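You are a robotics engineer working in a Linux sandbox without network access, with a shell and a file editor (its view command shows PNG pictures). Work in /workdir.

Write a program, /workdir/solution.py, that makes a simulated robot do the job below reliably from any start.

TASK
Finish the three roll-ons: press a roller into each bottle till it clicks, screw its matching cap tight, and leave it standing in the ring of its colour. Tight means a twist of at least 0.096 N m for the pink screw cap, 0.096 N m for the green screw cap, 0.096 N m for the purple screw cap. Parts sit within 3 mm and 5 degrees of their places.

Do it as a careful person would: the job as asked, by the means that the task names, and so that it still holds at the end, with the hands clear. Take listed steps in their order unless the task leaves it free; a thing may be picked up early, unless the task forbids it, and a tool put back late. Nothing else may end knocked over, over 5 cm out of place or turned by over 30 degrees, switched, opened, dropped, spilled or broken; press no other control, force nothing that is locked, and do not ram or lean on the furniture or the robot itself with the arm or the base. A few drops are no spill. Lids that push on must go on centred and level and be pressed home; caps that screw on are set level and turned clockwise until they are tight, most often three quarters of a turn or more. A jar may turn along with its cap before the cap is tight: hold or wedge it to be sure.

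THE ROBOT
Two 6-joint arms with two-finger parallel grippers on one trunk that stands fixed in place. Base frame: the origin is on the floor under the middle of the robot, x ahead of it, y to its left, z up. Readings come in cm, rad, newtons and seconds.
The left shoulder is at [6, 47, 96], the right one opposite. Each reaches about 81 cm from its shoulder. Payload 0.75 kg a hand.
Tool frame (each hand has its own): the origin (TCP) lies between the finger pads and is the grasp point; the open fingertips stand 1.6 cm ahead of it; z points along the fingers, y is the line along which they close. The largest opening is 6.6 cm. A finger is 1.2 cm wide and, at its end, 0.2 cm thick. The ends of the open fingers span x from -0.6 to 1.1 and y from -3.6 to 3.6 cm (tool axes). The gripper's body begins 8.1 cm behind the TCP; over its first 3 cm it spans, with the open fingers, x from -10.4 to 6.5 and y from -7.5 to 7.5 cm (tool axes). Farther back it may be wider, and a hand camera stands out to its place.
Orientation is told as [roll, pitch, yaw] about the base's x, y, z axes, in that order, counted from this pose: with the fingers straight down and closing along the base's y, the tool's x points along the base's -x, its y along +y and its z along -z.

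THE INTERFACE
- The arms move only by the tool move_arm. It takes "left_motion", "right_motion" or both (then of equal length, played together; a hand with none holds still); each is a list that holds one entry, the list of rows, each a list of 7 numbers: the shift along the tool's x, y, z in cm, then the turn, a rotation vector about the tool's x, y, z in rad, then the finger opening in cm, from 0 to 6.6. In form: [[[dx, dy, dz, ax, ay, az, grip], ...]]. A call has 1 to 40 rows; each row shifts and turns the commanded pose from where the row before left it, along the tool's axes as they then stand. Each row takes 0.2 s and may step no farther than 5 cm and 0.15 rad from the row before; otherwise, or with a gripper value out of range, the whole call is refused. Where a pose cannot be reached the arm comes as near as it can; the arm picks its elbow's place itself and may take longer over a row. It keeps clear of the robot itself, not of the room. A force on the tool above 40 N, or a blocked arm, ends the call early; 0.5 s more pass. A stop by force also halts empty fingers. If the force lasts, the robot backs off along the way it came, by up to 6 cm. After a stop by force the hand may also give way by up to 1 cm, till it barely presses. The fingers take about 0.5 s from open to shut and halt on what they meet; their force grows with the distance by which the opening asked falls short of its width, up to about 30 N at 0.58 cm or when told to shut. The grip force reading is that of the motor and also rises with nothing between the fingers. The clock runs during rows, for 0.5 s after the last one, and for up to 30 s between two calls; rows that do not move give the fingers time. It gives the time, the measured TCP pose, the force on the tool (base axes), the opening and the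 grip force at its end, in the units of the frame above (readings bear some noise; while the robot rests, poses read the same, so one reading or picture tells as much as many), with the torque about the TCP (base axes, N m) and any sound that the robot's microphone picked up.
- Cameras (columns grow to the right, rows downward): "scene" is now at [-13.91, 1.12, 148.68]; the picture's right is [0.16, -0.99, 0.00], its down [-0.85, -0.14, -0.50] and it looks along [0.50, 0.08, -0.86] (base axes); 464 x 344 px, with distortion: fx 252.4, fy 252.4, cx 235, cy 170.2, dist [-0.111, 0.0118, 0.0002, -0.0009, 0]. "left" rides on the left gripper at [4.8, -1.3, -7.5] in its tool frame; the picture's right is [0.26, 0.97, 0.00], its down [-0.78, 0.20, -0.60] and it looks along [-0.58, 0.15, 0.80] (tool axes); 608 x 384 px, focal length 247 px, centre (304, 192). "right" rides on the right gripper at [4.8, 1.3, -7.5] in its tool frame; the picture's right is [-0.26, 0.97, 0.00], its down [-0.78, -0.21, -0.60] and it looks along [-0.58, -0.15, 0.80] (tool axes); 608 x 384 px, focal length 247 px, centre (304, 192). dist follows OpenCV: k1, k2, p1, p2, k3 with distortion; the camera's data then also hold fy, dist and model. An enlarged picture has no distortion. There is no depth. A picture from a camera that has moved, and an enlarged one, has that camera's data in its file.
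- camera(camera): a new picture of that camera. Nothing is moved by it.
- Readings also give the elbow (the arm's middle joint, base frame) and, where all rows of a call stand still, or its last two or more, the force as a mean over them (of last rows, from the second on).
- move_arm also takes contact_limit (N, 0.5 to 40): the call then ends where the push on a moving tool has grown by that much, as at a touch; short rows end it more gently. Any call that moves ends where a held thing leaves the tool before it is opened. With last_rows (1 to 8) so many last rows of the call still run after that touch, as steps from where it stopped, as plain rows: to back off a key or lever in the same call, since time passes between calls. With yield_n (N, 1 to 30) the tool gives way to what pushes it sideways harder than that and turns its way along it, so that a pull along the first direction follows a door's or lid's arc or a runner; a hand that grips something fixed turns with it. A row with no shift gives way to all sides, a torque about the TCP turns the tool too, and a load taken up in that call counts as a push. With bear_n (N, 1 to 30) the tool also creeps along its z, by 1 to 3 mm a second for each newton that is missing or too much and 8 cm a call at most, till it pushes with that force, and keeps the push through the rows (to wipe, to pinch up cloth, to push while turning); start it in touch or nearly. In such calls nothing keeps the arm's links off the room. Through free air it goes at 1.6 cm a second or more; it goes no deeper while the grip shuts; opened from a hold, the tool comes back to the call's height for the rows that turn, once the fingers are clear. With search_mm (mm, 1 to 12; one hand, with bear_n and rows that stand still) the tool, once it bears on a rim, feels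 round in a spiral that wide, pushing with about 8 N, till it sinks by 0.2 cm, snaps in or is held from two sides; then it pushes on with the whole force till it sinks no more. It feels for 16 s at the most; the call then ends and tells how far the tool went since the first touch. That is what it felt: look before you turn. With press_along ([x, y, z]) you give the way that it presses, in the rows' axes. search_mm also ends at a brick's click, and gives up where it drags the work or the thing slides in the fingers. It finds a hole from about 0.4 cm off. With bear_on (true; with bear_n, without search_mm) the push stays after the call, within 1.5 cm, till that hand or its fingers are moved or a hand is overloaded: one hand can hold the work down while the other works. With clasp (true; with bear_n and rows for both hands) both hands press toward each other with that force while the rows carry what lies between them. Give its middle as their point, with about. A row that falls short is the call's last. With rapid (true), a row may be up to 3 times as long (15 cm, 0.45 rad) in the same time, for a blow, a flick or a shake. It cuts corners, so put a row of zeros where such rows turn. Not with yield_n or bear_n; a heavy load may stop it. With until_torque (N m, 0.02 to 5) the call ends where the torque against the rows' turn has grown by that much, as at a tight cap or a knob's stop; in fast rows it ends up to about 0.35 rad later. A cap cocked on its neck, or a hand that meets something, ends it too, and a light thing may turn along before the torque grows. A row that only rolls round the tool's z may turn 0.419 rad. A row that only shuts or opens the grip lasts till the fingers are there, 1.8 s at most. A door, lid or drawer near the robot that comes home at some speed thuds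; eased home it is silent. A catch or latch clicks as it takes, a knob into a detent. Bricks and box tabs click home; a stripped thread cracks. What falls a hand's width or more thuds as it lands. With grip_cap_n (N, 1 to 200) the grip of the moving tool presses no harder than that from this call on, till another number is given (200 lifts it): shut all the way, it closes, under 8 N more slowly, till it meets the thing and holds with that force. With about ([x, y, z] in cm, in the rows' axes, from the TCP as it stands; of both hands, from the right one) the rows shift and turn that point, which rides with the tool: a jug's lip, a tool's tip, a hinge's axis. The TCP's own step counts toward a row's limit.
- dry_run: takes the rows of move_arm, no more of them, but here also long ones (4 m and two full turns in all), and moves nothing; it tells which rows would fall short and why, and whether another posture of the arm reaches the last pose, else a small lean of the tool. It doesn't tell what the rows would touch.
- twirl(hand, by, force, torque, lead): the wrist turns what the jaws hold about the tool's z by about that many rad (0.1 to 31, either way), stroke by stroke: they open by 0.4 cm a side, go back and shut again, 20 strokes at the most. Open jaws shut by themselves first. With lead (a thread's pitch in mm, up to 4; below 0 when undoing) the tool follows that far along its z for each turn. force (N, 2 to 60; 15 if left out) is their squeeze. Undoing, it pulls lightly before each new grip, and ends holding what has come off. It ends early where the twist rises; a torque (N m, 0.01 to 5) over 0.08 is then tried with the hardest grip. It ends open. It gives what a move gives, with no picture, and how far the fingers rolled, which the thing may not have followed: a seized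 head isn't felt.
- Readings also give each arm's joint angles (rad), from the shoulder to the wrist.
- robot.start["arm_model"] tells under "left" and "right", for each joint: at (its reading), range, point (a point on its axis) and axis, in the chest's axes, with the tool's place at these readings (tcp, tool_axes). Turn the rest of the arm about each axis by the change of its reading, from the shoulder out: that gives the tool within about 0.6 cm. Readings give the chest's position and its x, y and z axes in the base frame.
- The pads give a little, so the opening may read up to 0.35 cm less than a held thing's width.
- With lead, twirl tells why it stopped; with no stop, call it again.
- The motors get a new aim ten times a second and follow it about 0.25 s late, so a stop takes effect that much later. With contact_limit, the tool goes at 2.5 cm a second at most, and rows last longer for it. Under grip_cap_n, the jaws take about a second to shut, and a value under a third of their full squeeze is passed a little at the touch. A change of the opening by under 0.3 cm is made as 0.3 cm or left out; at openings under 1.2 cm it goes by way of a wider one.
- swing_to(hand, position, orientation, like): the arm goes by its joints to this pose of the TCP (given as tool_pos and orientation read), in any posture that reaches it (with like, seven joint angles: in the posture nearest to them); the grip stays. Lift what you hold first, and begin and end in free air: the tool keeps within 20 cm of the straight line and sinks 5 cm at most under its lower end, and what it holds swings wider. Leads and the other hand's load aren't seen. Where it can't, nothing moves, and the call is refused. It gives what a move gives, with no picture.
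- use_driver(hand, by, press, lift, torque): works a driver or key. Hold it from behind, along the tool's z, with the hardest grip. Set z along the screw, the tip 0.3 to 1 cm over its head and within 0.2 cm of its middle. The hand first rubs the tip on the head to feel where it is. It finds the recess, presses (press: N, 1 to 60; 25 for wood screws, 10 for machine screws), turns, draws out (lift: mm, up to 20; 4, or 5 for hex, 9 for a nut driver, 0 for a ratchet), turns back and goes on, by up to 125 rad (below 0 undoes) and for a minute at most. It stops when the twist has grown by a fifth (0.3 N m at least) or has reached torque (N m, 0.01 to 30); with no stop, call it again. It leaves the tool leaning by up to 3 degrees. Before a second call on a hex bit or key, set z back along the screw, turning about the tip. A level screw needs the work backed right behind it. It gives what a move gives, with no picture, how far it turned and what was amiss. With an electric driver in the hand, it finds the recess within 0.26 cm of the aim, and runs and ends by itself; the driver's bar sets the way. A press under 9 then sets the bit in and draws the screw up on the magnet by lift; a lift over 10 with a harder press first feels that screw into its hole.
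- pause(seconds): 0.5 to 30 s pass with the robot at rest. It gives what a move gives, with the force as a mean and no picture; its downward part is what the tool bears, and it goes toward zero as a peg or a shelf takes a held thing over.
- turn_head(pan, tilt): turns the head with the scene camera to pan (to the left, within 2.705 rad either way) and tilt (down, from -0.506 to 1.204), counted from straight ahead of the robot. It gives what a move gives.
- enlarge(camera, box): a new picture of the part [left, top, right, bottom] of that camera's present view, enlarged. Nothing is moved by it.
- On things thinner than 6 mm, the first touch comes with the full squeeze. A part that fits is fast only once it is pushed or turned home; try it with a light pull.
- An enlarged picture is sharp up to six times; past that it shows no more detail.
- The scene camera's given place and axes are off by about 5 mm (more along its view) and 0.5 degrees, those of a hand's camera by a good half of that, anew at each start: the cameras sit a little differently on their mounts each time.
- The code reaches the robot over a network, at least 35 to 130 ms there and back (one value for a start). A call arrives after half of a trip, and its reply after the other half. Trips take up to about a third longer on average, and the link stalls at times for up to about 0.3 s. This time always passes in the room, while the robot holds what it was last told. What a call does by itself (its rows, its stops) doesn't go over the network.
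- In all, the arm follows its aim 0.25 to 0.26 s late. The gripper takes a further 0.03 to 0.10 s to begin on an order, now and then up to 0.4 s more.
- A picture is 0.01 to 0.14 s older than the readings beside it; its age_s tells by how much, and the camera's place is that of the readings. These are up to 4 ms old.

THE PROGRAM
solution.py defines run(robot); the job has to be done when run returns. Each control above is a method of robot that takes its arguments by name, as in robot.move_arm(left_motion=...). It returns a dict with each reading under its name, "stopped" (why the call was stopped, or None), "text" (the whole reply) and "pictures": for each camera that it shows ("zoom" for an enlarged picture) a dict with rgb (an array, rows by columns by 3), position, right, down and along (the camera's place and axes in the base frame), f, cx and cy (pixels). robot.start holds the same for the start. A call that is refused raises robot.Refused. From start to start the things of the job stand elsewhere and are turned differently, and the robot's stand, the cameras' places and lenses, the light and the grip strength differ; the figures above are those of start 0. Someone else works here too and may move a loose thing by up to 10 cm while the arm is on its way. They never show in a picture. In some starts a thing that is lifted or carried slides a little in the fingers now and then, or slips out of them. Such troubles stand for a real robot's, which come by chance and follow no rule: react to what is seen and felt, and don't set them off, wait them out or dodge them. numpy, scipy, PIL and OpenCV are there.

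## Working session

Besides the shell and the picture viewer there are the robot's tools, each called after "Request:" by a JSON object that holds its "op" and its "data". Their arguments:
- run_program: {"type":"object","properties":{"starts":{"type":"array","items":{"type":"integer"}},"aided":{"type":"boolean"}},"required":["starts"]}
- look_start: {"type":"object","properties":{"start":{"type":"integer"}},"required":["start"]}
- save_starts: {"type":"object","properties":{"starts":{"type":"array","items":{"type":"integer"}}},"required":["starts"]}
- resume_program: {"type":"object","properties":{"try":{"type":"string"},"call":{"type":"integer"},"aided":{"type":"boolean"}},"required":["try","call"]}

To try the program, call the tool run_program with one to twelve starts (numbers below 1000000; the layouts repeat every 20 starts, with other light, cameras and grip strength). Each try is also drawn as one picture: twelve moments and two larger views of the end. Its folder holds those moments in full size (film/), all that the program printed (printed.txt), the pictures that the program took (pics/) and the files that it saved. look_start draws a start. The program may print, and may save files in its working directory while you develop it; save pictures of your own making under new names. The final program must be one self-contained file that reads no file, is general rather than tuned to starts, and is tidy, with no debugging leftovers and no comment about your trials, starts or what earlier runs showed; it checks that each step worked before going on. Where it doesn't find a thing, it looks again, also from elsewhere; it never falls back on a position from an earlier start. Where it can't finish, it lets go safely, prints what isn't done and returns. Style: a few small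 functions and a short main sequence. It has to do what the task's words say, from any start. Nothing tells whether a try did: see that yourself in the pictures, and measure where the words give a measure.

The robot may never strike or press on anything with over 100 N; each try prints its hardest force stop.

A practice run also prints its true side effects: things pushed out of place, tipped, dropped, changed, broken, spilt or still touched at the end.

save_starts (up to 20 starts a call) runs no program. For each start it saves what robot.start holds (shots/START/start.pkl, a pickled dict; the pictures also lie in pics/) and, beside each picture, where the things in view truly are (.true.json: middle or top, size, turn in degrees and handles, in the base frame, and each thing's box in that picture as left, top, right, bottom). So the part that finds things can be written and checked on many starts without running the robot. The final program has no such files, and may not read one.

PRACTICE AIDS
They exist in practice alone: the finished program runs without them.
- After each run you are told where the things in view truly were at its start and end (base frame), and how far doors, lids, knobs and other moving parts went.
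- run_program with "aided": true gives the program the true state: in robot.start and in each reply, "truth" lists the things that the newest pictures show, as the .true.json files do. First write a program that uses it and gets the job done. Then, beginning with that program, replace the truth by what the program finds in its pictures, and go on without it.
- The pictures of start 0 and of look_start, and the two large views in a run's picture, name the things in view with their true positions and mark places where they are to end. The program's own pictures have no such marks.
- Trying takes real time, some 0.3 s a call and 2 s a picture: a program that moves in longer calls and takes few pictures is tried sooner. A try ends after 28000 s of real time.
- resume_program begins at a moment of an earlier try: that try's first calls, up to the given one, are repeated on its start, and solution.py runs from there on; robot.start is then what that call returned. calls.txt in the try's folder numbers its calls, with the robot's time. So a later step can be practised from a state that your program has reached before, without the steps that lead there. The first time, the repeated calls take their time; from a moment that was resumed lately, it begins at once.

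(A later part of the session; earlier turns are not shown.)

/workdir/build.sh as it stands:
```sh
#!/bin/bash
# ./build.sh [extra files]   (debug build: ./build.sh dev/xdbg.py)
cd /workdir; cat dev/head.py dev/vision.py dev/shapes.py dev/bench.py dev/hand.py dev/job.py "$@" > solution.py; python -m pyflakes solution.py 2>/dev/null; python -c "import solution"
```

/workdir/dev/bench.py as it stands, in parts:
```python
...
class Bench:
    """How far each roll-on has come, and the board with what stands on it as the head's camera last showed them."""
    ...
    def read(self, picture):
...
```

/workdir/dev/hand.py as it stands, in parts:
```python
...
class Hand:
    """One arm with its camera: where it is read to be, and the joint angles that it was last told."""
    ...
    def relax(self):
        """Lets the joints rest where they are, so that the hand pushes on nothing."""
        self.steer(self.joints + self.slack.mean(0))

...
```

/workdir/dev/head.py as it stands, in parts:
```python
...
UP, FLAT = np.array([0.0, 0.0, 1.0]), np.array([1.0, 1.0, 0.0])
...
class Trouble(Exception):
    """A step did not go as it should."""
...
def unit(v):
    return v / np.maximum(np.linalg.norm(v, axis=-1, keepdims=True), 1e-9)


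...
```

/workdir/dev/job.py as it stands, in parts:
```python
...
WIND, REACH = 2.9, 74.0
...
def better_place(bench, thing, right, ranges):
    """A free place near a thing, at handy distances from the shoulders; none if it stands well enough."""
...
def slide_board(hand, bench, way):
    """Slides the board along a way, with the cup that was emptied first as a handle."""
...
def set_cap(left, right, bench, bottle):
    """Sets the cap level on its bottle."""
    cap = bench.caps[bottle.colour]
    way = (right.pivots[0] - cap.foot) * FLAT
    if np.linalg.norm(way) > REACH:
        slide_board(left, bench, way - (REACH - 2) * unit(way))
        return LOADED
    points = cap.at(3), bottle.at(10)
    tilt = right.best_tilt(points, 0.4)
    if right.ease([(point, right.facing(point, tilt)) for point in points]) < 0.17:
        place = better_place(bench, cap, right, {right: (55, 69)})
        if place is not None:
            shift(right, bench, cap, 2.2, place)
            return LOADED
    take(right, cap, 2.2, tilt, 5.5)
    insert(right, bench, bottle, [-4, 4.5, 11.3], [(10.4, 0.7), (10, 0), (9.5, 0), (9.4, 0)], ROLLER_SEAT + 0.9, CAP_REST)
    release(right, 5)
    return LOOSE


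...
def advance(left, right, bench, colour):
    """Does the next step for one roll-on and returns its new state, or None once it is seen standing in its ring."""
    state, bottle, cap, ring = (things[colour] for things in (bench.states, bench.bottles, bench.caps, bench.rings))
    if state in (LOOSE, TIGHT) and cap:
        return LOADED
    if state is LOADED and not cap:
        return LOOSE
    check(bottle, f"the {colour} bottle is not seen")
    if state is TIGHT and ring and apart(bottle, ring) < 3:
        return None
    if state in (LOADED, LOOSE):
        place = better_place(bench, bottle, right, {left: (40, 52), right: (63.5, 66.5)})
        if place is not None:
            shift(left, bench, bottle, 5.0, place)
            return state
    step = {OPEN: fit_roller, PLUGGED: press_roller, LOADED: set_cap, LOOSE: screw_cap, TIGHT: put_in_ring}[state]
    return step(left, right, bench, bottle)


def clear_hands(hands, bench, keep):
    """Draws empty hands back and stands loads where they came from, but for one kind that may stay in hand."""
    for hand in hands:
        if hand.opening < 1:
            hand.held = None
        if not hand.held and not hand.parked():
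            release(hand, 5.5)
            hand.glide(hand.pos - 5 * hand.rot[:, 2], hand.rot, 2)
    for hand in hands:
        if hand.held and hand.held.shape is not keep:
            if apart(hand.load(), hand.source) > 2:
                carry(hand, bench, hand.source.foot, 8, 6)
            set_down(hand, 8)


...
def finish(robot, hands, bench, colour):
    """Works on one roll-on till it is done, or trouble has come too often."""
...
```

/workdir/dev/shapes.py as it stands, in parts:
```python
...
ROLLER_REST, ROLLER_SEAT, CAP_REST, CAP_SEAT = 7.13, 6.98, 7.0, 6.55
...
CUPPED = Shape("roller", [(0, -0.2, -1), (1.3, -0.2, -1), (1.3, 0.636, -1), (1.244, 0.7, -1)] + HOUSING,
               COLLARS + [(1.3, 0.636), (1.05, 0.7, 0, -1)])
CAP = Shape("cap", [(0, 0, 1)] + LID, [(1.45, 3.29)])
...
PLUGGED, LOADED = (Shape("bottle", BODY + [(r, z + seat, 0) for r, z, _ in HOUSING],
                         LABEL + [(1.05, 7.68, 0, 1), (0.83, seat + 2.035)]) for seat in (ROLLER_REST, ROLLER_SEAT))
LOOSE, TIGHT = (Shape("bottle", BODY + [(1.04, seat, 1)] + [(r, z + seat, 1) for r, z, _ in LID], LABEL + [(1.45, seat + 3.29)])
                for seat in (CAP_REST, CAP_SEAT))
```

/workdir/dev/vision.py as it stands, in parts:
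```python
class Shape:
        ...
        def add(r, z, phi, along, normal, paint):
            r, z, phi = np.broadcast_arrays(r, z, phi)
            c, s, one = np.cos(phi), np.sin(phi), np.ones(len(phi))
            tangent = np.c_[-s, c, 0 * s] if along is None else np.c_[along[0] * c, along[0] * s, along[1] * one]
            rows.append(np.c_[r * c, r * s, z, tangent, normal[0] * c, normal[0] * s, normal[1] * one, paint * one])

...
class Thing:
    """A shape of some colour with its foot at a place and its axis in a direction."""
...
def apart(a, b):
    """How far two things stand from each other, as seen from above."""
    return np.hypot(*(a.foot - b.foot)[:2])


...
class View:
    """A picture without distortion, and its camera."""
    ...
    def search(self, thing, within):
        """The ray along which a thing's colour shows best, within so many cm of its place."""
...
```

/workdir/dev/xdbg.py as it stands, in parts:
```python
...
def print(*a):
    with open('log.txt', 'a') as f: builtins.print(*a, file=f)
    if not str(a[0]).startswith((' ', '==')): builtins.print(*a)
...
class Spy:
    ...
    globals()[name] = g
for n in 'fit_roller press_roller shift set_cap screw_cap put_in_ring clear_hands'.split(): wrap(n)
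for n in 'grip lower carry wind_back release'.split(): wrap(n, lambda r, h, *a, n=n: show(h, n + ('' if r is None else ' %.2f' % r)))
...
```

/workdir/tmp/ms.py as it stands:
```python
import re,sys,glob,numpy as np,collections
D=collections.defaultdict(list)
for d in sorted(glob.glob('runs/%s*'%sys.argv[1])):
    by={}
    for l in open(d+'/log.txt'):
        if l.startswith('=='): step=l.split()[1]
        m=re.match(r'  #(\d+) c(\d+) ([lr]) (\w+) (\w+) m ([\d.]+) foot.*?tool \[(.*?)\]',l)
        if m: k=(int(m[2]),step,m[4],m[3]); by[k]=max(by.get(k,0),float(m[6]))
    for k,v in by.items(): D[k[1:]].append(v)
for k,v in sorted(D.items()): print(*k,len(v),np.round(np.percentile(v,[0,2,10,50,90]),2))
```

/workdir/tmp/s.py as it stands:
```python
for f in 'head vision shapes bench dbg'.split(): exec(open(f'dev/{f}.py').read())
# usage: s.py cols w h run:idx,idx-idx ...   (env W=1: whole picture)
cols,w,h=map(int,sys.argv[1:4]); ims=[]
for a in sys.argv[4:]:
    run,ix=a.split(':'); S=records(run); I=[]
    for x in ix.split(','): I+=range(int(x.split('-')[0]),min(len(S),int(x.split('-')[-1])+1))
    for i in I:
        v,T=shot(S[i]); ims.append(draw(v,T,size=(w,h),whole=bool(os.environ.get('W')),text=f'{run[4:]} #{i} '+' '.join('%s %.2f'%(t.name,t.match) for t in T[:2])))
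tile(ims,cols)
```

```bash
cd /workdir && grep -E "press|grip|lower|survey" runs/041_start45/log.txt | cut -c1-150 | sed -n '1,24p' | awk 'NR<6 || NR%3==0'; W=1 python tmp/s.py 2 700 460 041_start45:0-1
```

```text
  #0 c3 survey level 74.0 TIGpu[63.1 -7.7] 0.44 LOAgr[41.2  9. ] 0.38 TIGpi[55.4  0.1] 0.54 CAPgr[ 82.7 -16.6] 0.49 RINgr[58.1 -3.7] 0.17
    lower l t 1278.1 pos [37.67 -5.38 77.1 ] q [0.88 1.03 0.01] lead [-6 -1  9  0 -8 -1] F [-0.6, 0.5, 9.8] Tz -0.05 op 4.48 
    lowered 1.64 of 3.50, short 1.86
    grip l t 1279.5 pos [37.62 -5.45 77.07] q [0.88 1.03 0.01] lead [-7 -1  8 -4 -5  5] F [0.5, -3.2, 12.0] Tz -0.11 op 2.48 
    press 6 l t 1280.5 pos [37.61 -5.45 77.07] q [0.88 1.03 0.01] lead [-7  5  2 -1  2  0] F [-6.6, 9.0, 8.6] Tz -0.12 op 2.48 
    press 6 l t 1281.8 pos [37.6  -5.48 77.08] q [0.88 1.03 0.01] lead [ 6 -2 15  2 -3 10] F [7.2, -7.2, 13.4] Tz -0.3 op 2.48 
    press 6 l t 1287.3 pos [34.53 -6.6  77.13] q [0.93 1.01 0.1 ] lead [25  2  6 13 11  0] F [10.9, -8.6, 10.7] Tz 0.05 op 2.48 
    press 6 l t 1292.0 pos [31.85 -7.72 77.16] q [0.92 1.02 0.18] lead [ 28  -7  24  10 -10 -10] F [3.8, 8.0, 7.4] Tz 0.03 op 2.48 
    press 6 l t 1296.3 pos [30.25 -8.36 77.19] q [0.95 1.   0.21] lead [39 -4 19 22 -2 -1] F [13.2, -6.1, 12.1] Tz -0.06 op 2.48 
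    press 6 l t 1300.7 pos [27.33 -9.39 77.2 ] q [0.95 1.01 0.27] lead [ 21  -2  17   8 -17 -17] F [3.1, 5.2, 10.0] Tz 0.2 op 2.48 
    press 6 l t 1304.2 pos [27.36 -9.51 77.2 ] q [0.95 1.   0.26] lead [  5   1  12  -3 -20 -19] F [-3.2, 9.8, 13.1] Tz 0.32 op 2.48 
    lower l t 1338.0 pos [27.36 -9.26 77.16] q [ 0.95  1.01 -0.01] lead [ 4 -6 -2  1 -8  6] F [-3.3, 13.0, 6.5] Tz -0.08 op 4.46 
```

View /workdir/tmp/a.png

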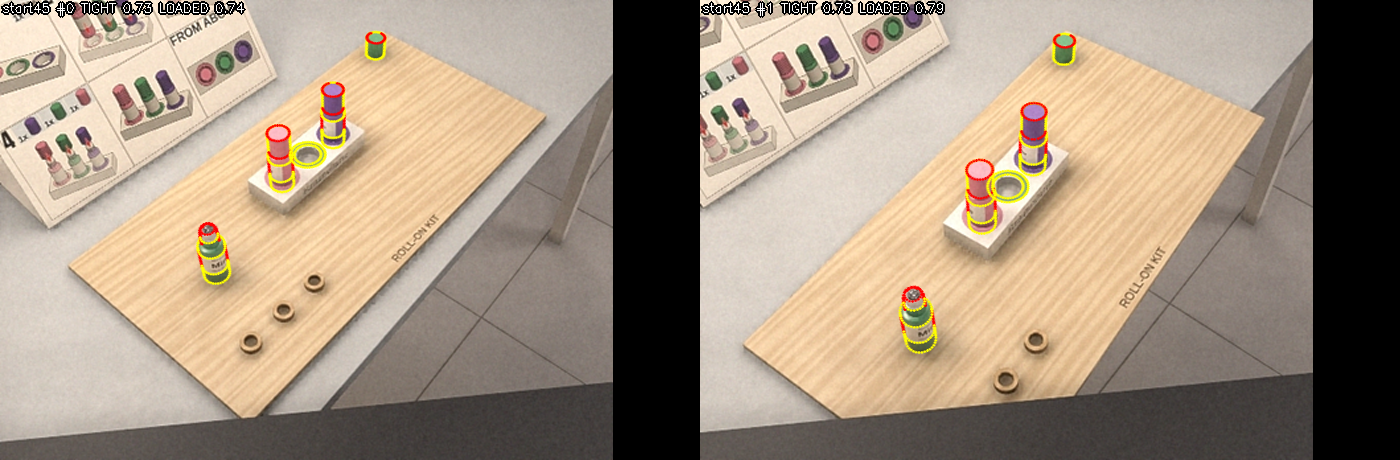

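```bash
cd /workdir && python - <<'E'
s=open('dev/job.py').read()
s=s.replace('''    way = (right.pivots[0] - cap.foot) * FLAT
    if np.linalg.norm(way) > REACH:
        slide_board(left, bench, way - (REACH - 2) * unit(way))
        return LOADED
''','''    beyond = np.linalg.norm((cap.foot - right.pivots[0]) * FLAT) - REACH
    if beyond > 0:
        slide_board(left, bench, unit(((right.pivots[0] + bench.cup.foot) / 2 - cap.foot) * FLAT) * (beyond + 4))
        return LOADED
''')
s=s.replace('''    if state in (LOADED, LOOSE):
        place = better_place(bench, bottle''','''    displaced = np.linalg.norm(bench.slid) > 1
    if displaced and state is not LOADED:
        slide_board(left, bench, -bench.slid)
        return state
    if state in (LOADED, LOOSE) and not displaced:
        place = better_place(bench, bottle''')
open('dev/job.py','w').write(s)
E
sed -i "s/'fit_roller press_roller shift/'slide_board fit_roller press_roller shift/" dev/xdbg.py
cat > dev/e13.py <<'E'

def run(robot):
    robot = Spy(robot)
    hands = left, right = Hand(robot, "left"), Hand(robot, "right")
    left.mate, right.mate = right, left
    bench = Bench(); bench.states.update(purple=None, pink=None, green=LOADED)
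    bench.cup = Thing(CUPPED, 'white', [37.62, -5.22, 75.21], [-0.03, 0.05, 1])
    finish(robot, hands, bench, 'green'); print(bench.states)
E
./build.sh dev/xdbg.py dev/e13.py
```

```text
(no output)
```

Request:
{"op": "resume_program", "data": {"try": "037_start45", "call": 851, "aided": true}}

```text
start 45: the program ran to its end; ended at 1728 s after 328 calls; force stops 0; side effects: none; picture: runs/042_start45/film.png
truly, at the start (base frame, cm): counter stand middle [57.0, -5.1, 76.2], turned -46.0 degrees; rose bottle middle [40.5, 15.7, 78.7], turned -46.0 degrees; mint bottle middle [48.4, 7.4, 78.7], turned -46.0 degrees; lavender bottle middle [39.7, 7.1, 78.7], turned -46.0 degrees; roller middle [30.3, 3.9, 76.4], turned -46.0 degrees; pink screw cap middle [65.0, -28.7, 76.6], turned -46.0 degrees; roller middle [34.1, 0.0, 76.4], turned -46.0 degrees; green screw cap middle [74.3, -23.2, 76.6], turned -46.0 degrees; roller middle [37.9, -4.0, 76.4], turned -46.0 degrees; purple screw cap middle [64.8, -19.8, 76.6], turned -46.0 degrees
truly, at the end (base frame, cm): counter stand middle [58.4, -3.7, 76.2], turned -43.0 degrees; rose bottle middle [54.4, -0.1, 79.7], turned 176.0 degrees; mint bottle middle [58.4, -3.7, 79.7], turned -73.0 degrees; lavender bottle middle [62.4, -7.4, 79.7], turned 180.0 degrees; roller middle [58.4, -3.7, 84.2], turned -57.0 degrees; pink screw cap middle [54.4, -0.1, 84.1], turned 49.0 degrees; green screw cap middle [58.4, -3.7, 84.1], turned 155.0 degrees; purple screw cap middle [62.4, -7.4, 84.1], turned 39.0 degrees
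{'purple': None, 'green': None, 'pink': None}
```

```bash
cd /workdir && grep -E "^(==|Trouble|Not)|survey|out of reach|true counter|TRUNK" runs/042_start45/log.txt | cut -c1-200; echo; grep -B9 -A12 "Trouble: stopped" runs/037_start51/log.txt | cut -c1-200;  grep -B5 -A6 "Trouble: the pink bottle has" runs/037_start43/log.txt | cut -c1-200
```

```text
  #0 c3 survey level 74.0 TIGpu[63.1 -7.7] 0.44 LOAgr[41.2  9. ] 0.39 TIGpi[55.4  0.1] 0.54 CAPgr[ 82.7 -16.6] 0.49 RINgr[58.1 -3.7] 0.16
== set_cap call 3 cpu 2 the green bottle
== slide_board call 3 cpu 2
  #1 c46 survey level 74.1 TIGpu[51.2 -7.8] 0.46 LOAgr[28.2  7.3] 0.35 TIGpi[42.9 -0.6] 0.51 CAPgr[ 71.3 -15.1] 0.56 RINgr[46.1 -4.2] 0.29
        true counter stand [45.9, -5.2, 76.2] yaw -41.0 tilt 0
== set_cap call 46 cpu 3 the green bottle
== shift call 46 cpu 3 the green cap
  #6 c78 survey level 74.1 TIGpu[51.2 -7.8] 0.50 LOAgr[28.3  7.3] 0.34 TIGpi[43.  -0.6] 0.52 CAPgr[ 67.7 -16. ] 0.56 RINgr[46.2 -4.2] 0.32
== set_cap call 78 cpu 6 the green bottle
  #21 c132 survey level 74.1 TIGpu[51.2 -7.8] 0.49 LOOgr[28.2  7.2] 0.42 TIGpi[42.9 -0.6] 0.52 RINgr[46.2 -4.2] 0.36
== slide_board call 132 cpu 11
  #22 c174 survey level 74.0 TIGpu[63.5 -6.8] 0.47 LOOgr[40.9  9. ] 0.49 TIGpi[55.5  0.7] 0.50 RINgr[58.4 -3. ] 0.19
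        true counter stand [58.0, -4.1, 76.2] yaw -43.0 tilt 0
== screw_cap call 174 cpu 13 the green bottle
  #27 c216 r TRUNK green m 0.73 foot [41.61  7.58 83.41] ax [-0.04 -0.04] moved [0.97 1.   0.66] tool [ 1.7  -0.44 13.98]
  #28 c217 r TRUNK green m 0.67 foot [41.6   7.56 83.45] ax [-0.04 -0.04] moved [0.07 0.06 0.04] tool [ 1.68 -0.44 13.94]
  #29 c219 r TRUNK green m 0.73 foot [41.41  7.53 83.41] ax [-0.03 -0.04] moved [-0.2  -0.03  0.35] tool [1.8  0.22 6.78]
  #30 c221 r TRUNK green m 0.70 foot [41.29  7.44 83.38] ax [-0.02 -0.03] moved [-0.13 -0.1   0.11] tool [2.34 0.08 3.65]
  #31 c271 survey level 74.0 TIGpu[63.5 -6.8] 0.52 TIGgr[41.3  8.9] 0.45 TIGpi[55.5  0.7] 0.52 RINgr[58.4 -3. ] 0.24
== put_in_ring call 271 cpu 18 the green bottle
  #46 c328 survey level 74.1 TIGpu[63.9 -6.4] 0.46 TIGgr[59.9 -2.7] 0.53 TIGpi[55.8  1. ] 0.49
        true counter stand [58.4, -3.7, 76.2] yaw -43.0 tilt 0

    press 11 l t 679.0 pos [37.96 10.2  84.76] q [1.48 1.05 0.78] lead [ 0 13  5  2 -7 -7] F [-0.1, 1.6, 16.8] Tz 0.04 op 2.77 
    press 11 l t 681.2 pos [37.99 10.23 84.74] q [1.49 1.04 0.05] lead [ 1 12  6  1 -7 -5] F [-1.5, 2.1, 12.5] Tz 0.02 op 2.77 
    press 11 l t 683.4 pos [38.04 10.3  84.68] q [ 1.49  1.04 -0.68] lead [ 3 11  6  1 -6 -4] F [-4.3, 4.7, 11.1] Tz 0.01 op 2.77 
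    press 11 l t 685.5 pos [38.11 10.28 84.64] q [ 1.49  1.04 -1.4 ] lead [ 4 10  9  3 -6 -9] F [-0.6, 2.8, 11.4] Tz 0.04 op 2.77 
    press 11 l t 687.7 pos [38.13 10.27 84.6 ] q [ 1.49  1.04 -2.12] lead [  5   9  11   7  -4 -13] F [3.4, -0.6, 13.5] Tz 0.03 op 2.77 
    press 11 l t 689.9 pos [38.15 10.18 84.56] q [ 1.48  1.04 -2.84] lead [  6   6  15   9  -2 -12] F [4.1, -1.4, 11.3] Tz 0.01 op 2.77 
    grip l t 708.0 pos [38.16 10.05 84.71] q [1.48 1.04 2.9 ] lead [  0 -22   1   5  -3  -9] F [2.6, -3.8, 1.2] Tz -0.01 op 2.81 
    wind_back l t 708.0 pos [38.16 10.05 84.71] q [1.48 1.04 2.9 ] lead [  0 -22   1   5  -3  -9] F [2.6, -3.8, 1.2] Tz -0.01 op 2.81 
    ! 504 move_arm t 717.5 stopped in row 7 (left hand): the held thing left the tool; the commanded pose is now the measured one
Trouble: stopped in row 7 (left hand): the held thing left the tool; the commanded pose is now the measured one
== clear_hands call 504 cpu 59
    release l t 721.8 pos [37.7  10.38 94.31] q [1.34 1.31 2.89] lead [  2 -46  -9   2   2  -8] F [-0.4, 0.3, -4.0] Tz -0.01 op 5.48 
    release r t 727.5 pos [29.81 -2.57 86.1 ] q [ 2.24 -1.25 -0.  ] lead [  1 -41   1   2  -4  -1] F [1.6, 3.2, -5.5] Tz 0.06 op 5.55 
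  #113 c518 survey level 74.7 TIGpu[61.2 -7. ] 0.56 OPEgr[48.1  9.9] 0.40 LOOpi[38. 12.] 0.35 CAPgr[ 73.  -21.4] 0.80 RINgr[56.5 -2.9] 0.41 RINpi[52.8  1. ] 0.25 CUPwh[29.7  6.9] 0.33
        true pink screw cap [38.5, 11.3, 83.3] yaw 18.0 tilt 0
== screw_cap call 518 cpu 61 the pink bottle
  #114 c522 l LOOSE pink m 0.67 foot [39.14  9.65 74.78] ax [-0.03  0.02] moved [ 1.1  -2.38  0.08] tool [ 2.4   0.18 19.97]
  #115 c523 l LOOSE pink m 0.85 foot [39.26  9.51 74.77] ax [-0.05  0.03] moved [ 0.18 -0.19 -0.01] tool [ 2.54  0.15 20.02]
  #116 c525 l LOOSE pink m 0.82 foot [38.83  9.6  74.72] ax [-0.04  0.03] moved [-0.21 -0.07  0.02] tool [-0.15  0.2  15.41]
  #117 c527 l LOOSE pink m 0.77 foot [38.67  9.78 74.67] ax [-0.04  0.03] moved [-0.04  0.08 -0.06] tool [-0.11  0.05 12.12]
    grip l t 756.4 pos [38.3  10.16 84.51] q [1.47 1.05 2.93] lead [ 0 -7 -8 -2 -3  3] F [-4.1, 4.3, -0.9] Tz 0.02 op 2.74 
    press 6 l t 758.0 pos [38.29 10.16 84.48] q [1.46 1.06 2.92] lead [-1  5  3  2  0 -3] F [-0.6, 0.6, 6.3] Tz 0.0 op 2.74 
  #107 c490 r TIGHT pink m 0.78 foot [37.48 11.7  75.35] ax [ 0.   -0.04] moved [-0.16  0.71  0.99] tool [ 1.08  0.7  13.67]
  #108 c491 r TIGHT pink m 0.69 foot [37.46 11.7  75.35] ax [ 0.   -0.05] moved [-0.02  0.1   0.  ] tool [ 1.04  0.71 13.65]
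  #109 c493 r TIGHT pink m 0.68 foot [37.38 11.61 75.24] ax [ 0.   -0.04] moved [-0.09  0.02  0.05] tool [2.45 0.1  9.52]
  #110 c495 r TIGHT pink m 0.66 foot [37.34 11.54 75.19] ax [-0.   -0.05] moved [-0.05  0.02  0.02] tool [2.7  0.   6.61]
    grip r t 738.6 pos [37.05 10.86 79.73] q [ 1.15  0.45 -0.02] lead [ -2 -51 -12   7  -2  -8] F [-1.3, -2.1, -0.4] Tz -0.02 op 3.07 
Trouble: the pink bottle has slipped
== clear_hands call 505 cpu 60
    lower r t 755.8 pos [37.15 10.99 84.01] q [ 1.13  0.53 -0.  ] lead [ -4  -7  10   9 -10 -13] F [1.7, 1.2, 6.5] Tz 0.02 op 2.74 
    lowered 3.97 of 10.50, short 6.53
    release r t 760.7 pos [35.4   7.88 89.08] q [1.34 0.53 0.  ] lead [ -4 -50   3   3   0  -3] F [4.0, 7.9, -1.4] Tz 0.05 op 4.74 
  #111 c522 survey level 74.3 TIGpu[62.4 -8. ] 0.57 OPEgr[49.3  8.7] 0.42 TIGpi[37.8 10.9] 0.39 CAPgr[ 74.3 -22.7] 0.85 RINgr[57.7 -4. ] 0.44 RINpi[54.  -0.1] 0.46 CUPwh[30.8  5.7] 0.29
== put_in_ring call 522 cpu 62 the pink bottle
```

```bash
cd /workdir && python - <<'E'
import glob,re,numpy as np
D=[]
for f in sorted(glob.glob('runs/03[5-7]_*/log.txt')):
    rings={};prev=''
    for l in open(f):
        if l.startswith('=='): prev=l
        if 'survey' in l:
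            for c,x,y in re.findall(r'RIN(\w\w)\[\s*(-?[\d.]+)\s+(-?[\d.]+)\s*\]',l): rings[c]=np.array([float(x),float(y)])
            if 'put_in_ring' in prev:
                c=prev.split()[-2][:2]; m=re.search(r'TIG'+c+r'\[\s*(-?[\d.]+)\s+(-?[\d.]+)\s*\] ([\d.]+)',l)
                D.append(np.r_[np.array([float(m[1]),float(m[2])])-rings[c],float(m[3])]); prev=''
D=np.array(D); print(len(D),D.mean(0),np.sort(np.hypot(*D.T[:2]))[-8:],D[:,2].min())
E
python tmp/ms.py 037 | awk '$4>8'
```

```text
67 [1.26268657 0.17164179 0.54208955] [1.5        1.50332964 1.50332964 1.50332964 1.50332964 1.5132746
 1.61245155 1.62788206] 0.42
fit_roller CUPPED l 148 [0.72 0.74 0.77 0.88 0.92]
fit_roller OPEN l 195 [0.62 0.66 0.71 0.75 0.8 ]
fit_roller ROLLER l 195 [0.63 0.7  0.72 0.77 0.83]
put_in_ring RING r 181 [0.64 0.66 0.7  0.95 1.  ]
put_in_ring TIGHT r 325 [0.63 0.66 0.7  0.76 0.8 ]
screw_cap LOOSE l 163 [0.34 0.56 0.69 0.83 0.9 ]
screw_cap TRUNK r 140 [0.53 0.62 0.68 0.78 0.87]
set_cap CAP r 370 [0.15 0.86 0.93 0.97 1.  ]
set_cap LOADED r 218 [0.63 0.67 0.73 0.8  0.86]
shift CAP r 11 [0.33 0.45 0.91 0.97 0.98]
shift LOADED l 128 [0.37 0.4  0.43 0.72 0.77]
```

```bash
cd /workdir && cat > dev/e14.py <<'E'

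FIRED = set()
def once(key):
    if key in FIRED: return False
    FIRED.add(key); return True
_push_home = push_home
def push_home(hand):
    if hand.held and once('noclick'): hand.relax(); return hand.clicked
    return _push_home(hand)
_close_in = close_in
def close_in(hand, thing, *a, **k):
    r = _close_in(hand, thing, *a, **k)
    if hand.held and thing.colour == 'purple' and once(('over', hand.held.shape.name)): raise Trouble('inject over ' + hand.held.shape.name)
    return r
_lower2 = lower
def lower(hand, depth):
    _lower2(hand, depth)
    import inspect
    if hand.held and inspect.stack()[1].function == 'insert' and ('over', 'bottle') in FIRED and inspect.stack()[1].frame.f_locals['target'].colour == 'pink' and once(('in', hand.held.shape.name)): raise Trouble('inject in ' + hand.held.shape.name)
_tighten = tighten
def tighten(left, right):
    if once('tighten'): raise Trouble('inject tighten')
    return _tighten(left, right)
E
./build.sh dev/xdbg.py dev/e14.py
```

```text
(no output)
```

Request:
{"op": "run_program", "data": {"starts": [44], "aided": true}}

```text
start 44: the program ran to its end; ended at 1317 s after 917 calls; force stops 6, the hardest at 50 N; side effects: none; picture: runs/043_start44/film.png
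truly, at the start (base frame, cm): counter stand middle [55.3, -5.0, 76.2], turned -46.0 degrees; rose bottle middle [38.9, 15.9, 78.7], turned -46.0 degrees; mint bottle middle [46.8, 7.6, 78.7], turned -46.0 degrees; lavender bottle middle [38.1, 7.3, 78.7], turned -46.0 degrees; roller middle [28.7, 4.2, 76.4], turned -46.0 degrees; pink screw cap middle [63.2, -28.5, 76.6], turned -46.0 degrees; roller middle [32.4, 0.2, 76.4], turned -46.0 degrees; green screw cap middle [72.5, -23.1, 76.6], turned -46.0 degrees; roller middle [36.2, -3.8, 76.4], turned -46.0 degrees; purple screw cap middle [63.1, -19.7, 76.6], turned -46.0 degrees; roll-on kit board middle [52.8, -7.4, 74.9], turned -46.0 degrees
truly, at the end (base frame, cm): counter stand middle [55.5, -4.9, 76.2], turned -45.0 degrees; rose bottle middle [62.6, -28.1, 78.7], turned -96.0 degrees; mint bottle middle [39.9, 7.2, 78.7], turned -52.0 degrees; lavender bottle middle [59.3, -8.7, 79.7], turned 149.0 degrees; roller middle [39.9, 7.2, 83.2], turned -33.0 degrees; pink screw cap middle [62.6, -28.1, 83.5], turned -44.0 degrees; roller middle [62.6, -28.1, 83.2], turned -79.0 degrees; green screw cap middle [72.5, -23.1, 76.6], turned -46.0 degrees; roller middle [59.3, -8.7, 84.2], turned 156.0 degrees; purple screw cap middle [59.3, -8.7, 84.1], turned 9.0 degrees; roll-on kit board middle [52.8, -7.4, 74.9], turned -46.0 degrees
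Trouble: inject over roller
Trouble: inject over cap
Trouble: inject tighten
Trouble: inject over bottle
Trouble: inject in roller
Trouble: inject in cap
Trouble: a place is out of reach
Trouble: a place is out of reach
Trouble: a place is out of reach
Trouble: a place is out of reach
Trouble: stopped in row 4 (right hand): the force on the tool passed its limit at 45 N (the readings are from after the stop); the commanded pose is now the measured one
Trouble: stopped in row 3 (right hand): the force on the tool passed its limit at 50 N (the readings are from after the stop); the commanded pose is now the measured one
Trouble: stopped in row 6 (right hand): the force on the tool passed its limit at 41 N (the readings are from after the stop); the commanded pose is now the measured one
Trouble: stopped in row 5 (right hand): the force on the tool passed its limit at 49 N (the readings are from after the stop); the commanded pose is now the measured one
Trouble: stopped in row 6 (right hand): the force on the tool passed its limit at 48 N (the readings are from after the stop); the commanded pose is now the measured one
Trouble: stopped in row 4 (right hand): the force on the tool passed its limit at 46 N (the readings are from after the stop); the commanded pose is now the measured one
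Not done: the green roll-on
Not done: the pink roll-on
cpu 102 calls 917
```

```bash
cd /workdir && grep -E "^(==|Trouble|Not)|out of reach|true |snap|lowered|stopped" runs/043_start44/log.txt | cut -c1-130 | head -120
```

```text
== fit_roller call 8 cpu 3 the purple bottle
Trouble: inject over roller
== clear_hands call 48 cpu 9
== fit_roller call 53 cpu 11 the purple bottle
    lowered 0.88 of 1.34, short 0.46
== press_roller call 87 cpu 15 the purple bottle
    lowered 0.27 of 1.20, short 0.93
    ! 105 move_arm t 130.9 heard: snap
    press 14 l t 130.9 pos [38.42  7.37 85.96] q [ 1.33  1.14 -0.  ] lead [-2 22  2  2  4  1] F [1.2, -2.5, 19.4] Tz 0.0 op 0.55 h
== set_cap call 114 cpu 20 the purple bottle
Trouble: inject over cap
== clear_hands call 150 cpu 24
    lowered 7.71 of 10.21, short 2.50
== set_cap call 179 cpu 25 the purple bottle
    lowered 2.33 of 2.89, short 0.56
        true lavender bottle [38.3, 7.4, 78.7] yaw -46.0 tilt 0
        true purple screw cap [38.3, 7.4, 83.5] yaw -10.0 tilt 0
== screw_cap call 227 cpu 31 the purple bottle
Trouble: inject tighten
== clear_hands call 276 cpu 35
    lowered 8.68 of 10.50, short 1.82
        true lavender bottle [38.4, 7.0, 78.7] yaw -54.0 tilt 0
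        true purple screw cap [38.4, 7.0, 83.2] yaw 16.0 tilt 0
== screw_cap call 308 cpu 36 the purple bottle
    lowered 2.10 of 4.00, short 1.90
        true lavender bottle [38.3, 6.5, 78.7] yaw 172.0 tilt 0
        true purple screw cap [38.3, 6.5, 83.1] yaw 32.0 tilt 0
== put_in_ring call 377 cpu 42 the purple bottle
Trouble: inject over bottle
== clear_hands call 413 cpu 45
    lowered 8.00 of 10.50, short 2.50
        true lavender bottle [38.6, 6.8, 78.7] yaw 171.0 tilt 0
        true purple screw cap [38.6, 6.8, 83.1] yaw 32.0 tilt 0
== put_in_ring call 445 cpu 47 the purple bottle
    lowered 1.79 of 2.42, short 0.63
        true lavender bottle [59.3, -8.8, 79.7] yaw 149.0 tilt 0
        true purple screw cap [59.3, -8.8, 84.1] yaw 9.0 tilt 0
== fit_roller call 494 cpu 53 the pink bottle
    lowered 1.16 of 1.57, short 0.41
Trouble: inject in roller
== clear_hands call 524 cpu 58
== fit_roller call 529 cpu 59 the pink bottle
    lowered 1.18 of 1.58, short 0.40
    ! 556 move_arm t 815.4 heard: snap
    press 20 l t 815.4 pos [38.97 16.35 84.43] q [ 1.83  0.72 -0.01] lead [-2 27  8  2 11  1] F [-1.8, 0.8, 15.9] Tz -0.04 op 1.87
== shift call 565 cpu 63 the pink bottle
    lowered 1.22 of 3.73, short 2.51
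        true rose bottle [36.9, 10.7, 78.7] yaw -53.0 tilt 0
== set_cap call 594 cpu 67 the pink bottle
    lowered 2.43 of 2.99, short 0.56
Trouble: inject in cap
== clear_hands call 642 cpu 70
    lowered 1.20 of 10.50, short 9.30
        true rose bottle [63.0, -28.4, 78.7] yaw -101.0 tilt 0
        true pink screw cap [63.0, -28.4, 83.5] yaw -48.0 tilt 0
== shift call 661 cpu 73 the pink bottle
Trouble: a place is out of reach
== clear_hands call 663 cpu 73
== shift call 671 cpu 74 the pink bottle
Trouble: a place is out of reach
== clear_hands call 673 cpu 74
== shift call 681 cpu 75 the pink bottle
Trouble: a place is out of reach
== clear_hands call 683 cpu 76
== shift call 691 cpu 77 the pink bottle
Trouble: a place is out of reach
== clear_hands call 693 cpu 77
== fit_roller call 701 cpu 78 the green bottle
    lowered 1.11 of 1.57, short 0.46
    ! 742 move_arm t 1084.7 heard: snap
    press 11 l t 1084.7 pos [46.87  8.01 84.32] q [1.26 0.93 0.03] lead [ 1 17  2  3  8 -3] F [1.0, 0.2, 14.7] Tz -0.03 op 1.9 hea
== shift call 751 cpu 84 the green bottle
    lowered 1.18 of 3.68, short 2.50
        true mint bottle [39.9, 7.2, 78.7] yaw -52.0 tilt 0
== set_cap call 778 cpu 88 the green bottle
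    ! 788 move_arm t 1146.5 stops so far: 1, the hardest at 45 N | stopped in row 4 (right hand): the force on the tool passed its
Trouble: stopped in row 4 (right hand): the force on the tool passed its limit at 45 N (the readings are from after the stop); the
== clear_hands call 788 cpu 89
        true rose bottle [62.8, -28.2, 78.7] yaw -102.0 tilt 0
        true pink screw cap [62.8, -28.2, 83.5] yaw -48.0 tilt 0
== set_cap call 797 cpu 90 the green bottle
    ! 808 move_arm t 1173.6 stops so far: 2, the hardest at 50 N | stopped in row 3 (right hand): the force on the tool passed its
Trouble: stopped in row 3 (right hand): the force on the tool passed its limit at 50 N (the readings are from after the stop); the
== clear_hands call 808 cpu 91
        true rose bottle [62.5, -27.9, 78.7] yaw -102.0 tilt 0
        true pink screw cap [62.5, -27.9, 83.5] yaw -46.0 tilt 0
== set_cap call 817 cpu 93 the green bottle
    ! 836 move_arm t 1210.6 stops so far: 3, the hardest at 50 N | stopped in row 6 (right hand): the force on the tool passed its
Trouble: stopped in row 6 (right hand): the force on the tool passed its limit at 41 N (the readings are from after the stop); the
== clear_hands call 836 cpu 94
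== set_cap call 845 cpu 95 the green bottle
    ! 863 move_arm t 1244.7 stops so far: 4, the hardest at 50 N | stopped in row 5 (right hand): the force on the tool passed its
Trouble: stopped in row 5 (right hand): the force on the tool passed its limit at 49 N (the readings are from after the stop); the
== clear_hands call 863 cpu 97
== set_cap call 872 cpu 98 the green bottle
    ! 890 move_arm t 1279.8 stops so far: 5, the hardest at 50 N | stopped in row 6 (right hand): the force on the tool passed its
Trouble: stopped in row 6 (right hand): the force on the tool passed its limit at 48 N (the readings are from after the stop); the
== clear_hands call 890 cpu 99
== set_cap call 899 cpu 101 the green bottle
    ! 909 move_arm t 1305.9 stops so far: 6, the hardest at 50 N | stopped in row 4 (right hand): the force on the tool passed its
Trouble: stopped in row 4 (right hand): the force on the tool passed its limit at 46 N (the readings are from after the stop); the
== clear_hands call 909 cpu 102
== clear_hands call 913 cpu 102
Not done: the green roll-on
Not done: the pink roll-on
```

```bash
cd /workdir && python - <<'E'
s=open('dev/job.py').read()
s=s.replace('''def clear_hands(hands, bench, keep):''','''def on_neck(hand, bench):
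    """Whether the load is a cap that is down over a bottle's roller, so that lifting it may lift the bottle."""
    load = hand.load()
    low = load.shape is CAP and load.foot[2] < hand.source.foot[2] + ROLLER_SEAT + 1.5
    return low and any(apart(load, bottle) < 4 for bottle in bench.bottles.values() if bottle)


def clear_hands(hands, bench, keep):''')
s=s.replace("            if apart(hand.load(), hand.source) > 2:\n","            if apart(hand.load(), hand.source) > 2 and not on_neck(hand, bench):\n")
open('dev/job.py','w').write(s)
s=open('dev/e14.py').read()
s=s.replace("FIRED = set()","FIRED = {'noclick', 'tighten', ('over', 'roller'), ('over', 'cap'), ('over', 'bottle'), ('in', 'roller')}").replace("== 'pink'","== 'purple'")
open('dev/e14.py','w').write(s)
E
./build.sh dev/xdbg.py dev/e14.py
```

```text
(no output)
```

Request:
{"op": "run_program", "data": {"starts": [45,43], "aided": true}}

```text
start 45: the program ran to its end; ended at 1588 s after 1120 calls; force stops 0; side effects: none; picture: runs/044_start45/film.png
truly, at the start (base frame, cm): counter stand middle [57.0, -5.1, 76.2], turned -46.0 degrees; rose bottle middle [40.5, 15.7, 78.7], turned -46.0 degrees; mint bottle middle [48.4, 7.4, 78.7], turned -46.0 degrees; lavender bottle middle [39.7, 7.1, 78.7], turned -46.0 degrees; roller middle [30.3, 3.9, 76.4], turned -46.0 degrees; pink screw cap middle [65.0, -28.7, 76.6], turned -46.0 degrees; roller middle [34.1, 0.0, 76.4], turned -46.0 degrees; green screw cap middle [74.3, -23.2, 76.6], turned -46.0 degrees; roller middle [37.9, -4.0, 76.4], turned -46.0 degrees; purple screw cap middle [64.8, -19.8, 76.6], turned -46.0 degrees
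truly, at the end (base frame, cm): counter stand middle [57.9, -4.1, 76.2], turned -46.0 degrees; rose bottle middle [54.1, -0.3, 79.7], turned -78.0 degrees; mint bottle middle [58.0, -4.1, 79.7], turned -81.0 degrees; lavender bottle middle [61.7, -8.0, 79.7], turned -83.0 degrees; pink screw cap middle [54.1, -0.3, 84.1], turned 156.0 degrees; roller middle [54.1, -0.3, 84.2], turned -57.0 degrees; green screw cap middle [58.0, -4.1, 84.1], turned 145.0 degrees; roller middle [61.7, -8.0, 84.2], turned -75.0 degrees; purple screw cap middle [61.7, -8.0, 84.1], turned 132.0 degrees
Trouble: inject in cap
Trouble: the purple bottle has slipped
Trouble: inject in bottle
cpu 124 calls 1120

start 43: the program ran to its end; ended at 1305 s after 881 calls; force stops 0; side effects: none; picture: runs/044_start43/film.png
truly, at the start (base frame, cm): counter stand middle [57.3, -4.5, 76.2], turned -48.0 degrees; rose bottle middle [41.5, 17.0, 78.7], turned -48.0 degrees; mint bottle middle [49.1, 8.4, 78.7], turned -48.0 degrees; lavender bottle middle [40.4, 8.4, 78.7], turned -48.0 degrees; pink screw cap middle [64.4, -28.2, 76.6], turned -48.0 degrees; roller middle [34.6, 1.4, 76.4], turned -48.0 degrees; green screw cap middle [73.9, -23.1, 76.6], turned -48.0 degrees; roller middle [38.2, -2.7, 76.4], turned -48.0 degrees; purple screw cap middle [64.6, -19.4, 76.6], turned -48.0 degrees; roll-on leaflet middle [71.2, 21.2, 87.3], turned -50.0 degrees; roll-on kit board middle [54.7, -6.8, 74.9], turned -48.0 degrees
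truly, at the end (base frame, cm): counter stand middle [58.2, -3.7, 76.2], turned -47.0 degrees; rose bottle middle [54.6, 0.3, 79.7], turned -79.0 degrees; mint bottle middle [58.2, -3.7, 79.7], turned -84.0 degrees; lavender bottle middle [61.8, -7.6, 79.7], turned -80.0 degrees; pink screw cap middle [54.6, 0.3, 84.1], turned 147.0 degrees; roller middle [54.6, 0.3, 84.2], turned -56.0 degrees; green screw cap middle [58.2, -3.7, 84.1], turned 144.0 degrees; roller middle [61.8, -7.6, 84.2], turned -70.0 degrees; purple screw cap middle [61.8, -7.6, 84.1], turned 137.0 degrees
Trouble: inject in cap
Trouble: inject in bottle
cpu 111 calls 881
```

```bash
cd /workdir && mkdir -p old/ctx6 && cp -r dev old/ctx6/dev_a
grep -B4 -A14 "Trouble: the purple bottle has slipped" runs/044_start45/log.txt | cut -c1-190; sed -n '/^def survey/,$p' dev/job.py
```

```text
  #45 c233 r TIGHT purple m 0.70 foot [40.17  7.11 74.96] ax [ 0.   -0.02] moved [-0.02  0.01 -0.02] tool [2.86 0.11 6.49]
    grip r t 341.4 pos [40.    6.96 80.01] q [ 1.3   0.36 -0.07] lead [ -2 -30  -4  -7  -6   2] F [-1.8, -1.6, 0.5] Tz 0.01 op 3.07 
    carry r t 351.1 pos [ 58.08 -10.29  88.32] q [ 1.26  0.54 -0.05] lead [  1 -49  -5  -7  -5  10] F [0.7, 1.6, -3.5] Tz -0.01 op 3.02 
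  #46 c247 r TIGHT purple m 0.62 foot [ 57.99 -10.16  80.66] ax [ 0.02 -0.02] moved [-0.29  0.09 -2.59] tool [4.65 0.04 6.08] LOAD 1
Trouble: the purple bottle has slipped
== clear_hands call 247 cpu 30
    carry r t 363.1 pos [40.32  6.97 90.62] q [ 1.21  0.61 -0.03] lead [  2 -12 -12   3  -3  -2] F [-4.3, -7.7, -1.3] Tz 0.04 op 3.02 
    lower r t 391.9 pos [40.36  7.16 82.63] q [ 1.28  0.41 -0.05] lead [ 2  5 -1 -8 13 18] F [-0.9, -2.0, 8.2] Tz 0.06 op 3.02 
    lowered 7.99 of 10.50, short 2.51
    release r t 396.8 pos [38.34  4.08 87.55] q [ 1.47  0.4  -0.05] lead [ -3 -44  -7   3   8  -6] F [4.1, 6.6, -1.7] Tz 0.0 op 5.02 
  #47 c279 survey level 74.2 TIGpu[40.6  8.2] 0.36 OPEgr[49.   8.5] 0.27 OPEpi[40.8 16.7] 0.28 CAPpi[ 65.7 -27.6] 0.50 RINpu[61.5 -8. ] 0.13 RINgr[57.7 -4.1] 0.17 RINpi[54.  -0.3] 0.11 CUPwh
        true lavender bottle [40.1, 7.2, 78.7] yaw -59.0 tilt 0
        true purple screw cap [40.1, 7.2, 83.1] yaw 156.0 tilt 0
== put_in_ring call 279 cpu 32 the purple bottle
  #48 c283 r TIGHT purple m 0.75 foot [40.47  7.6  75.08] ax [-0.01 -0.03] moved [-0.11 -0.56  0.84] tool [ 2.42 -0.29 13.39]
  #49 c284 r TIGHT purple m 0.76 foot [40.45  7.59 75.08] ax [-0.01 -0.03] moved [0.01 0.05 0.01] tool [ 2.39 -0.29 13.37]
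  #50 c286 r TIGHT purple m 0.73 foot [40.46  7.5  75.  ] ax [-0.01 -0.02] moved [ 0.05 -0.01 -0.01] tool [ 2.81 -0.04  9.47]
  #51 c288 r TIGHT purple m 0.66 foot [40.43  7.42 74.94] ax [-0.   -0.01] moved [-0.   -0.03 -0.01] tool [2.89 0.05 6.55]
    grip r t 424.8 pos [40.19  7.26 79.62] q [ 1.27  0.37 -0.03] lead [  0 -13  -2   9  -5  -7] F [-3.4, -6.9, 1.5] Tz -0.01 op 3.07 
def survey(robot, hands, bench, glance=0):
    """Looks at the board with the head, with both hands out of the way."""
    for hand in hands:
        hand.park()
    pan, tilt = GLANCES[glance % len(GLANCES)]
    robot.turn_head(pan=pan, tilt=tilt)
    x, y, width, height = cv2.boundingRect(board_outline(robot.camera(camera="scene")["pictures"]["scene"]["rgb"]))
    bench.read(robot.enlarge(camera="scene", box=[x - 10, y - 10, x + width + 10, y + height + 10])["pictures"]["zoom"])


def advance(left, right, bench, colour):
    """Does the next step for one roll-on and returns its new state, or None once it is seen standing in its ring."""
    state, bottle, cap, ring = (things[colour] for things in (bench.states, bench.bottles, bench.caps, bench.rings))
    if state in (LOOSE, TIGHT) and cap:
        return LOADED
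    if state is LOADED and not cap:
        return LOOSE
    check(bottle, f"the {colour} bottle is not seen")
    if state is TIGHT and ring and apart(bottle, ring) < 3:
        return None
    displaced = np.linalg.norm(bench.slid) > 1
    if displaced and state is not LOADED:
        slide_board(left, bench, -bench.slid)
        return state
    if state in (LOADED, LOOSE) and not displaced:
        place = better_place(bench, bottle, right, {left: (40, 52), right: (63.5, 66.5)})
        if place is not None:
            shift(left, bench, bottle, 5.0, place)
            return state
    step = {OPEN: fit_roller, PLUGGED: press_roller, LOADED: set_cap, LOOSE: screw_cap, TIGHT: put_in_ring}[state]
    return step(left, right, bench, bottle)


def on_neck(hand, bench):
    """Whether the load is a cap that is down over a bottle's roller, so that lifting it may lift the bottle."""
    load = hand.load()
    low = load.shape is CAP and load.foot[2] < hand.source.foot[2] + ROLLER_SEAT + 1.5
    return low and any(apart(load, bottle) < 4 for bottle in bench.bottles.values() if bottle)


def clear_hands(hands, bench, keep):
    """Draws empty hands back and stands loads where they came from, but for one kind that may stay in hand."""
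    for hand in hands:
        if hand.opening < 1:
            hand.held = None
        if not hand.held and not hand.parked():
            release(hand, 5.5)
            hand.glide(hand.pos - 5 * hand.rot[:, 2], hand.rot, 2)
    for hand in hands:
        if hand.held and hand.held.shape is not keep:
            if apart(hand.load(), hand.source) > 2 and not on_neck(hand, bench):
                carry(hand, bench, hand.source.foot, 8, 6)
            set_down(hand, 8)


def make_safe(robot, hands, bench, keep=None):
    for _ in range(3):
        try:
            return clear_hands(hands, bench, keep)
        except (Trouble, robot.Refused) as trouble:
            print("Trouble:", trouble)


def finish(robot, hands, bench, colour):
    """Works on one roll-on till it is done, or trouble has come too often."""
    troubles = 0
    for _ in range(20):
        try:
            survey(robot, hands, bench, troubles)
            bench.states[colour] = advance(*hands, bench, colour)
        except (Trouble, robot.Refused) as trouble:
            print("Trouble:", trouble)
            make_safe(robot, hands, bench, keep=ROLLER)
            troubles += 1
        if not bench.states[colour] or troubles > 5:
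            break


def run(robot):
    hands = left, right = Hand(robot, "left"), Hand(robot, "right")
    left.mate, right.mate = right, left
    bench = Bench()
    survey(robot, hands, bench)
    for colour in bench.nearest_first(right.pivots[0]):
        finish(robot, hands, bench, colour)
    make_safe(robot, hands, bench)
    for colour, state in bench.states.items():
        if state:
            print(f"Not done: the {colour} roll-on")
```

```bash
cd /workdir && W=1 python tmp/s.py 3 520 400 037_start45:31,36,41 && python - <<'E'
import glob,re,numpy as np,collections
D=collections.defaultdict(list)
for f in sorted(glob.glob('runs/03[5-7]_*/log.txt')+glob.glob('runs/04[34]_*/log.txt')):
    g=0
    for l in open(f):
        if l.startswith('Trouble'): g+=1
        if l.startswith('== fit_roller'): pass
        if 'survey' in l:
            lv=float(re.search(r'level ([\d.]+)',l)[1])
            D[f].append([float(m) for m in re.findall(r'CAP\w\w\[[^\]]*\] ([\d.]+)',l)])
print({f[5:16]:min(sum(v,[])) for f,v in D.items()})
E
```

```text
{'035_start27': 0.58, '035_start28': 0.59, '035_start31': 0.64, '035_start34': 0.47, '035_start35': 0.57, '035_start36': 0.57, '035_start37': 0.51, '035_start38': 0.6, '035_start39': 0.6, '035_start40': 0.71, '036_start41': 0.47, '037_start42': 0.59, '037_start43': 0.47, '037_start44': 0.62, '037_start45': 0.47, '037_start46': 0.61, '037_start47': 0.57, '037_start48': 0.56, '037_start49': 0.58, '037_start50': 0.59, '037_start51': 0.63, '037_start52': 0.62, '037_start53': 0.59, '043_start44': 0.46, '044_start43': 0.53, '044_start45': 0.5}
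```

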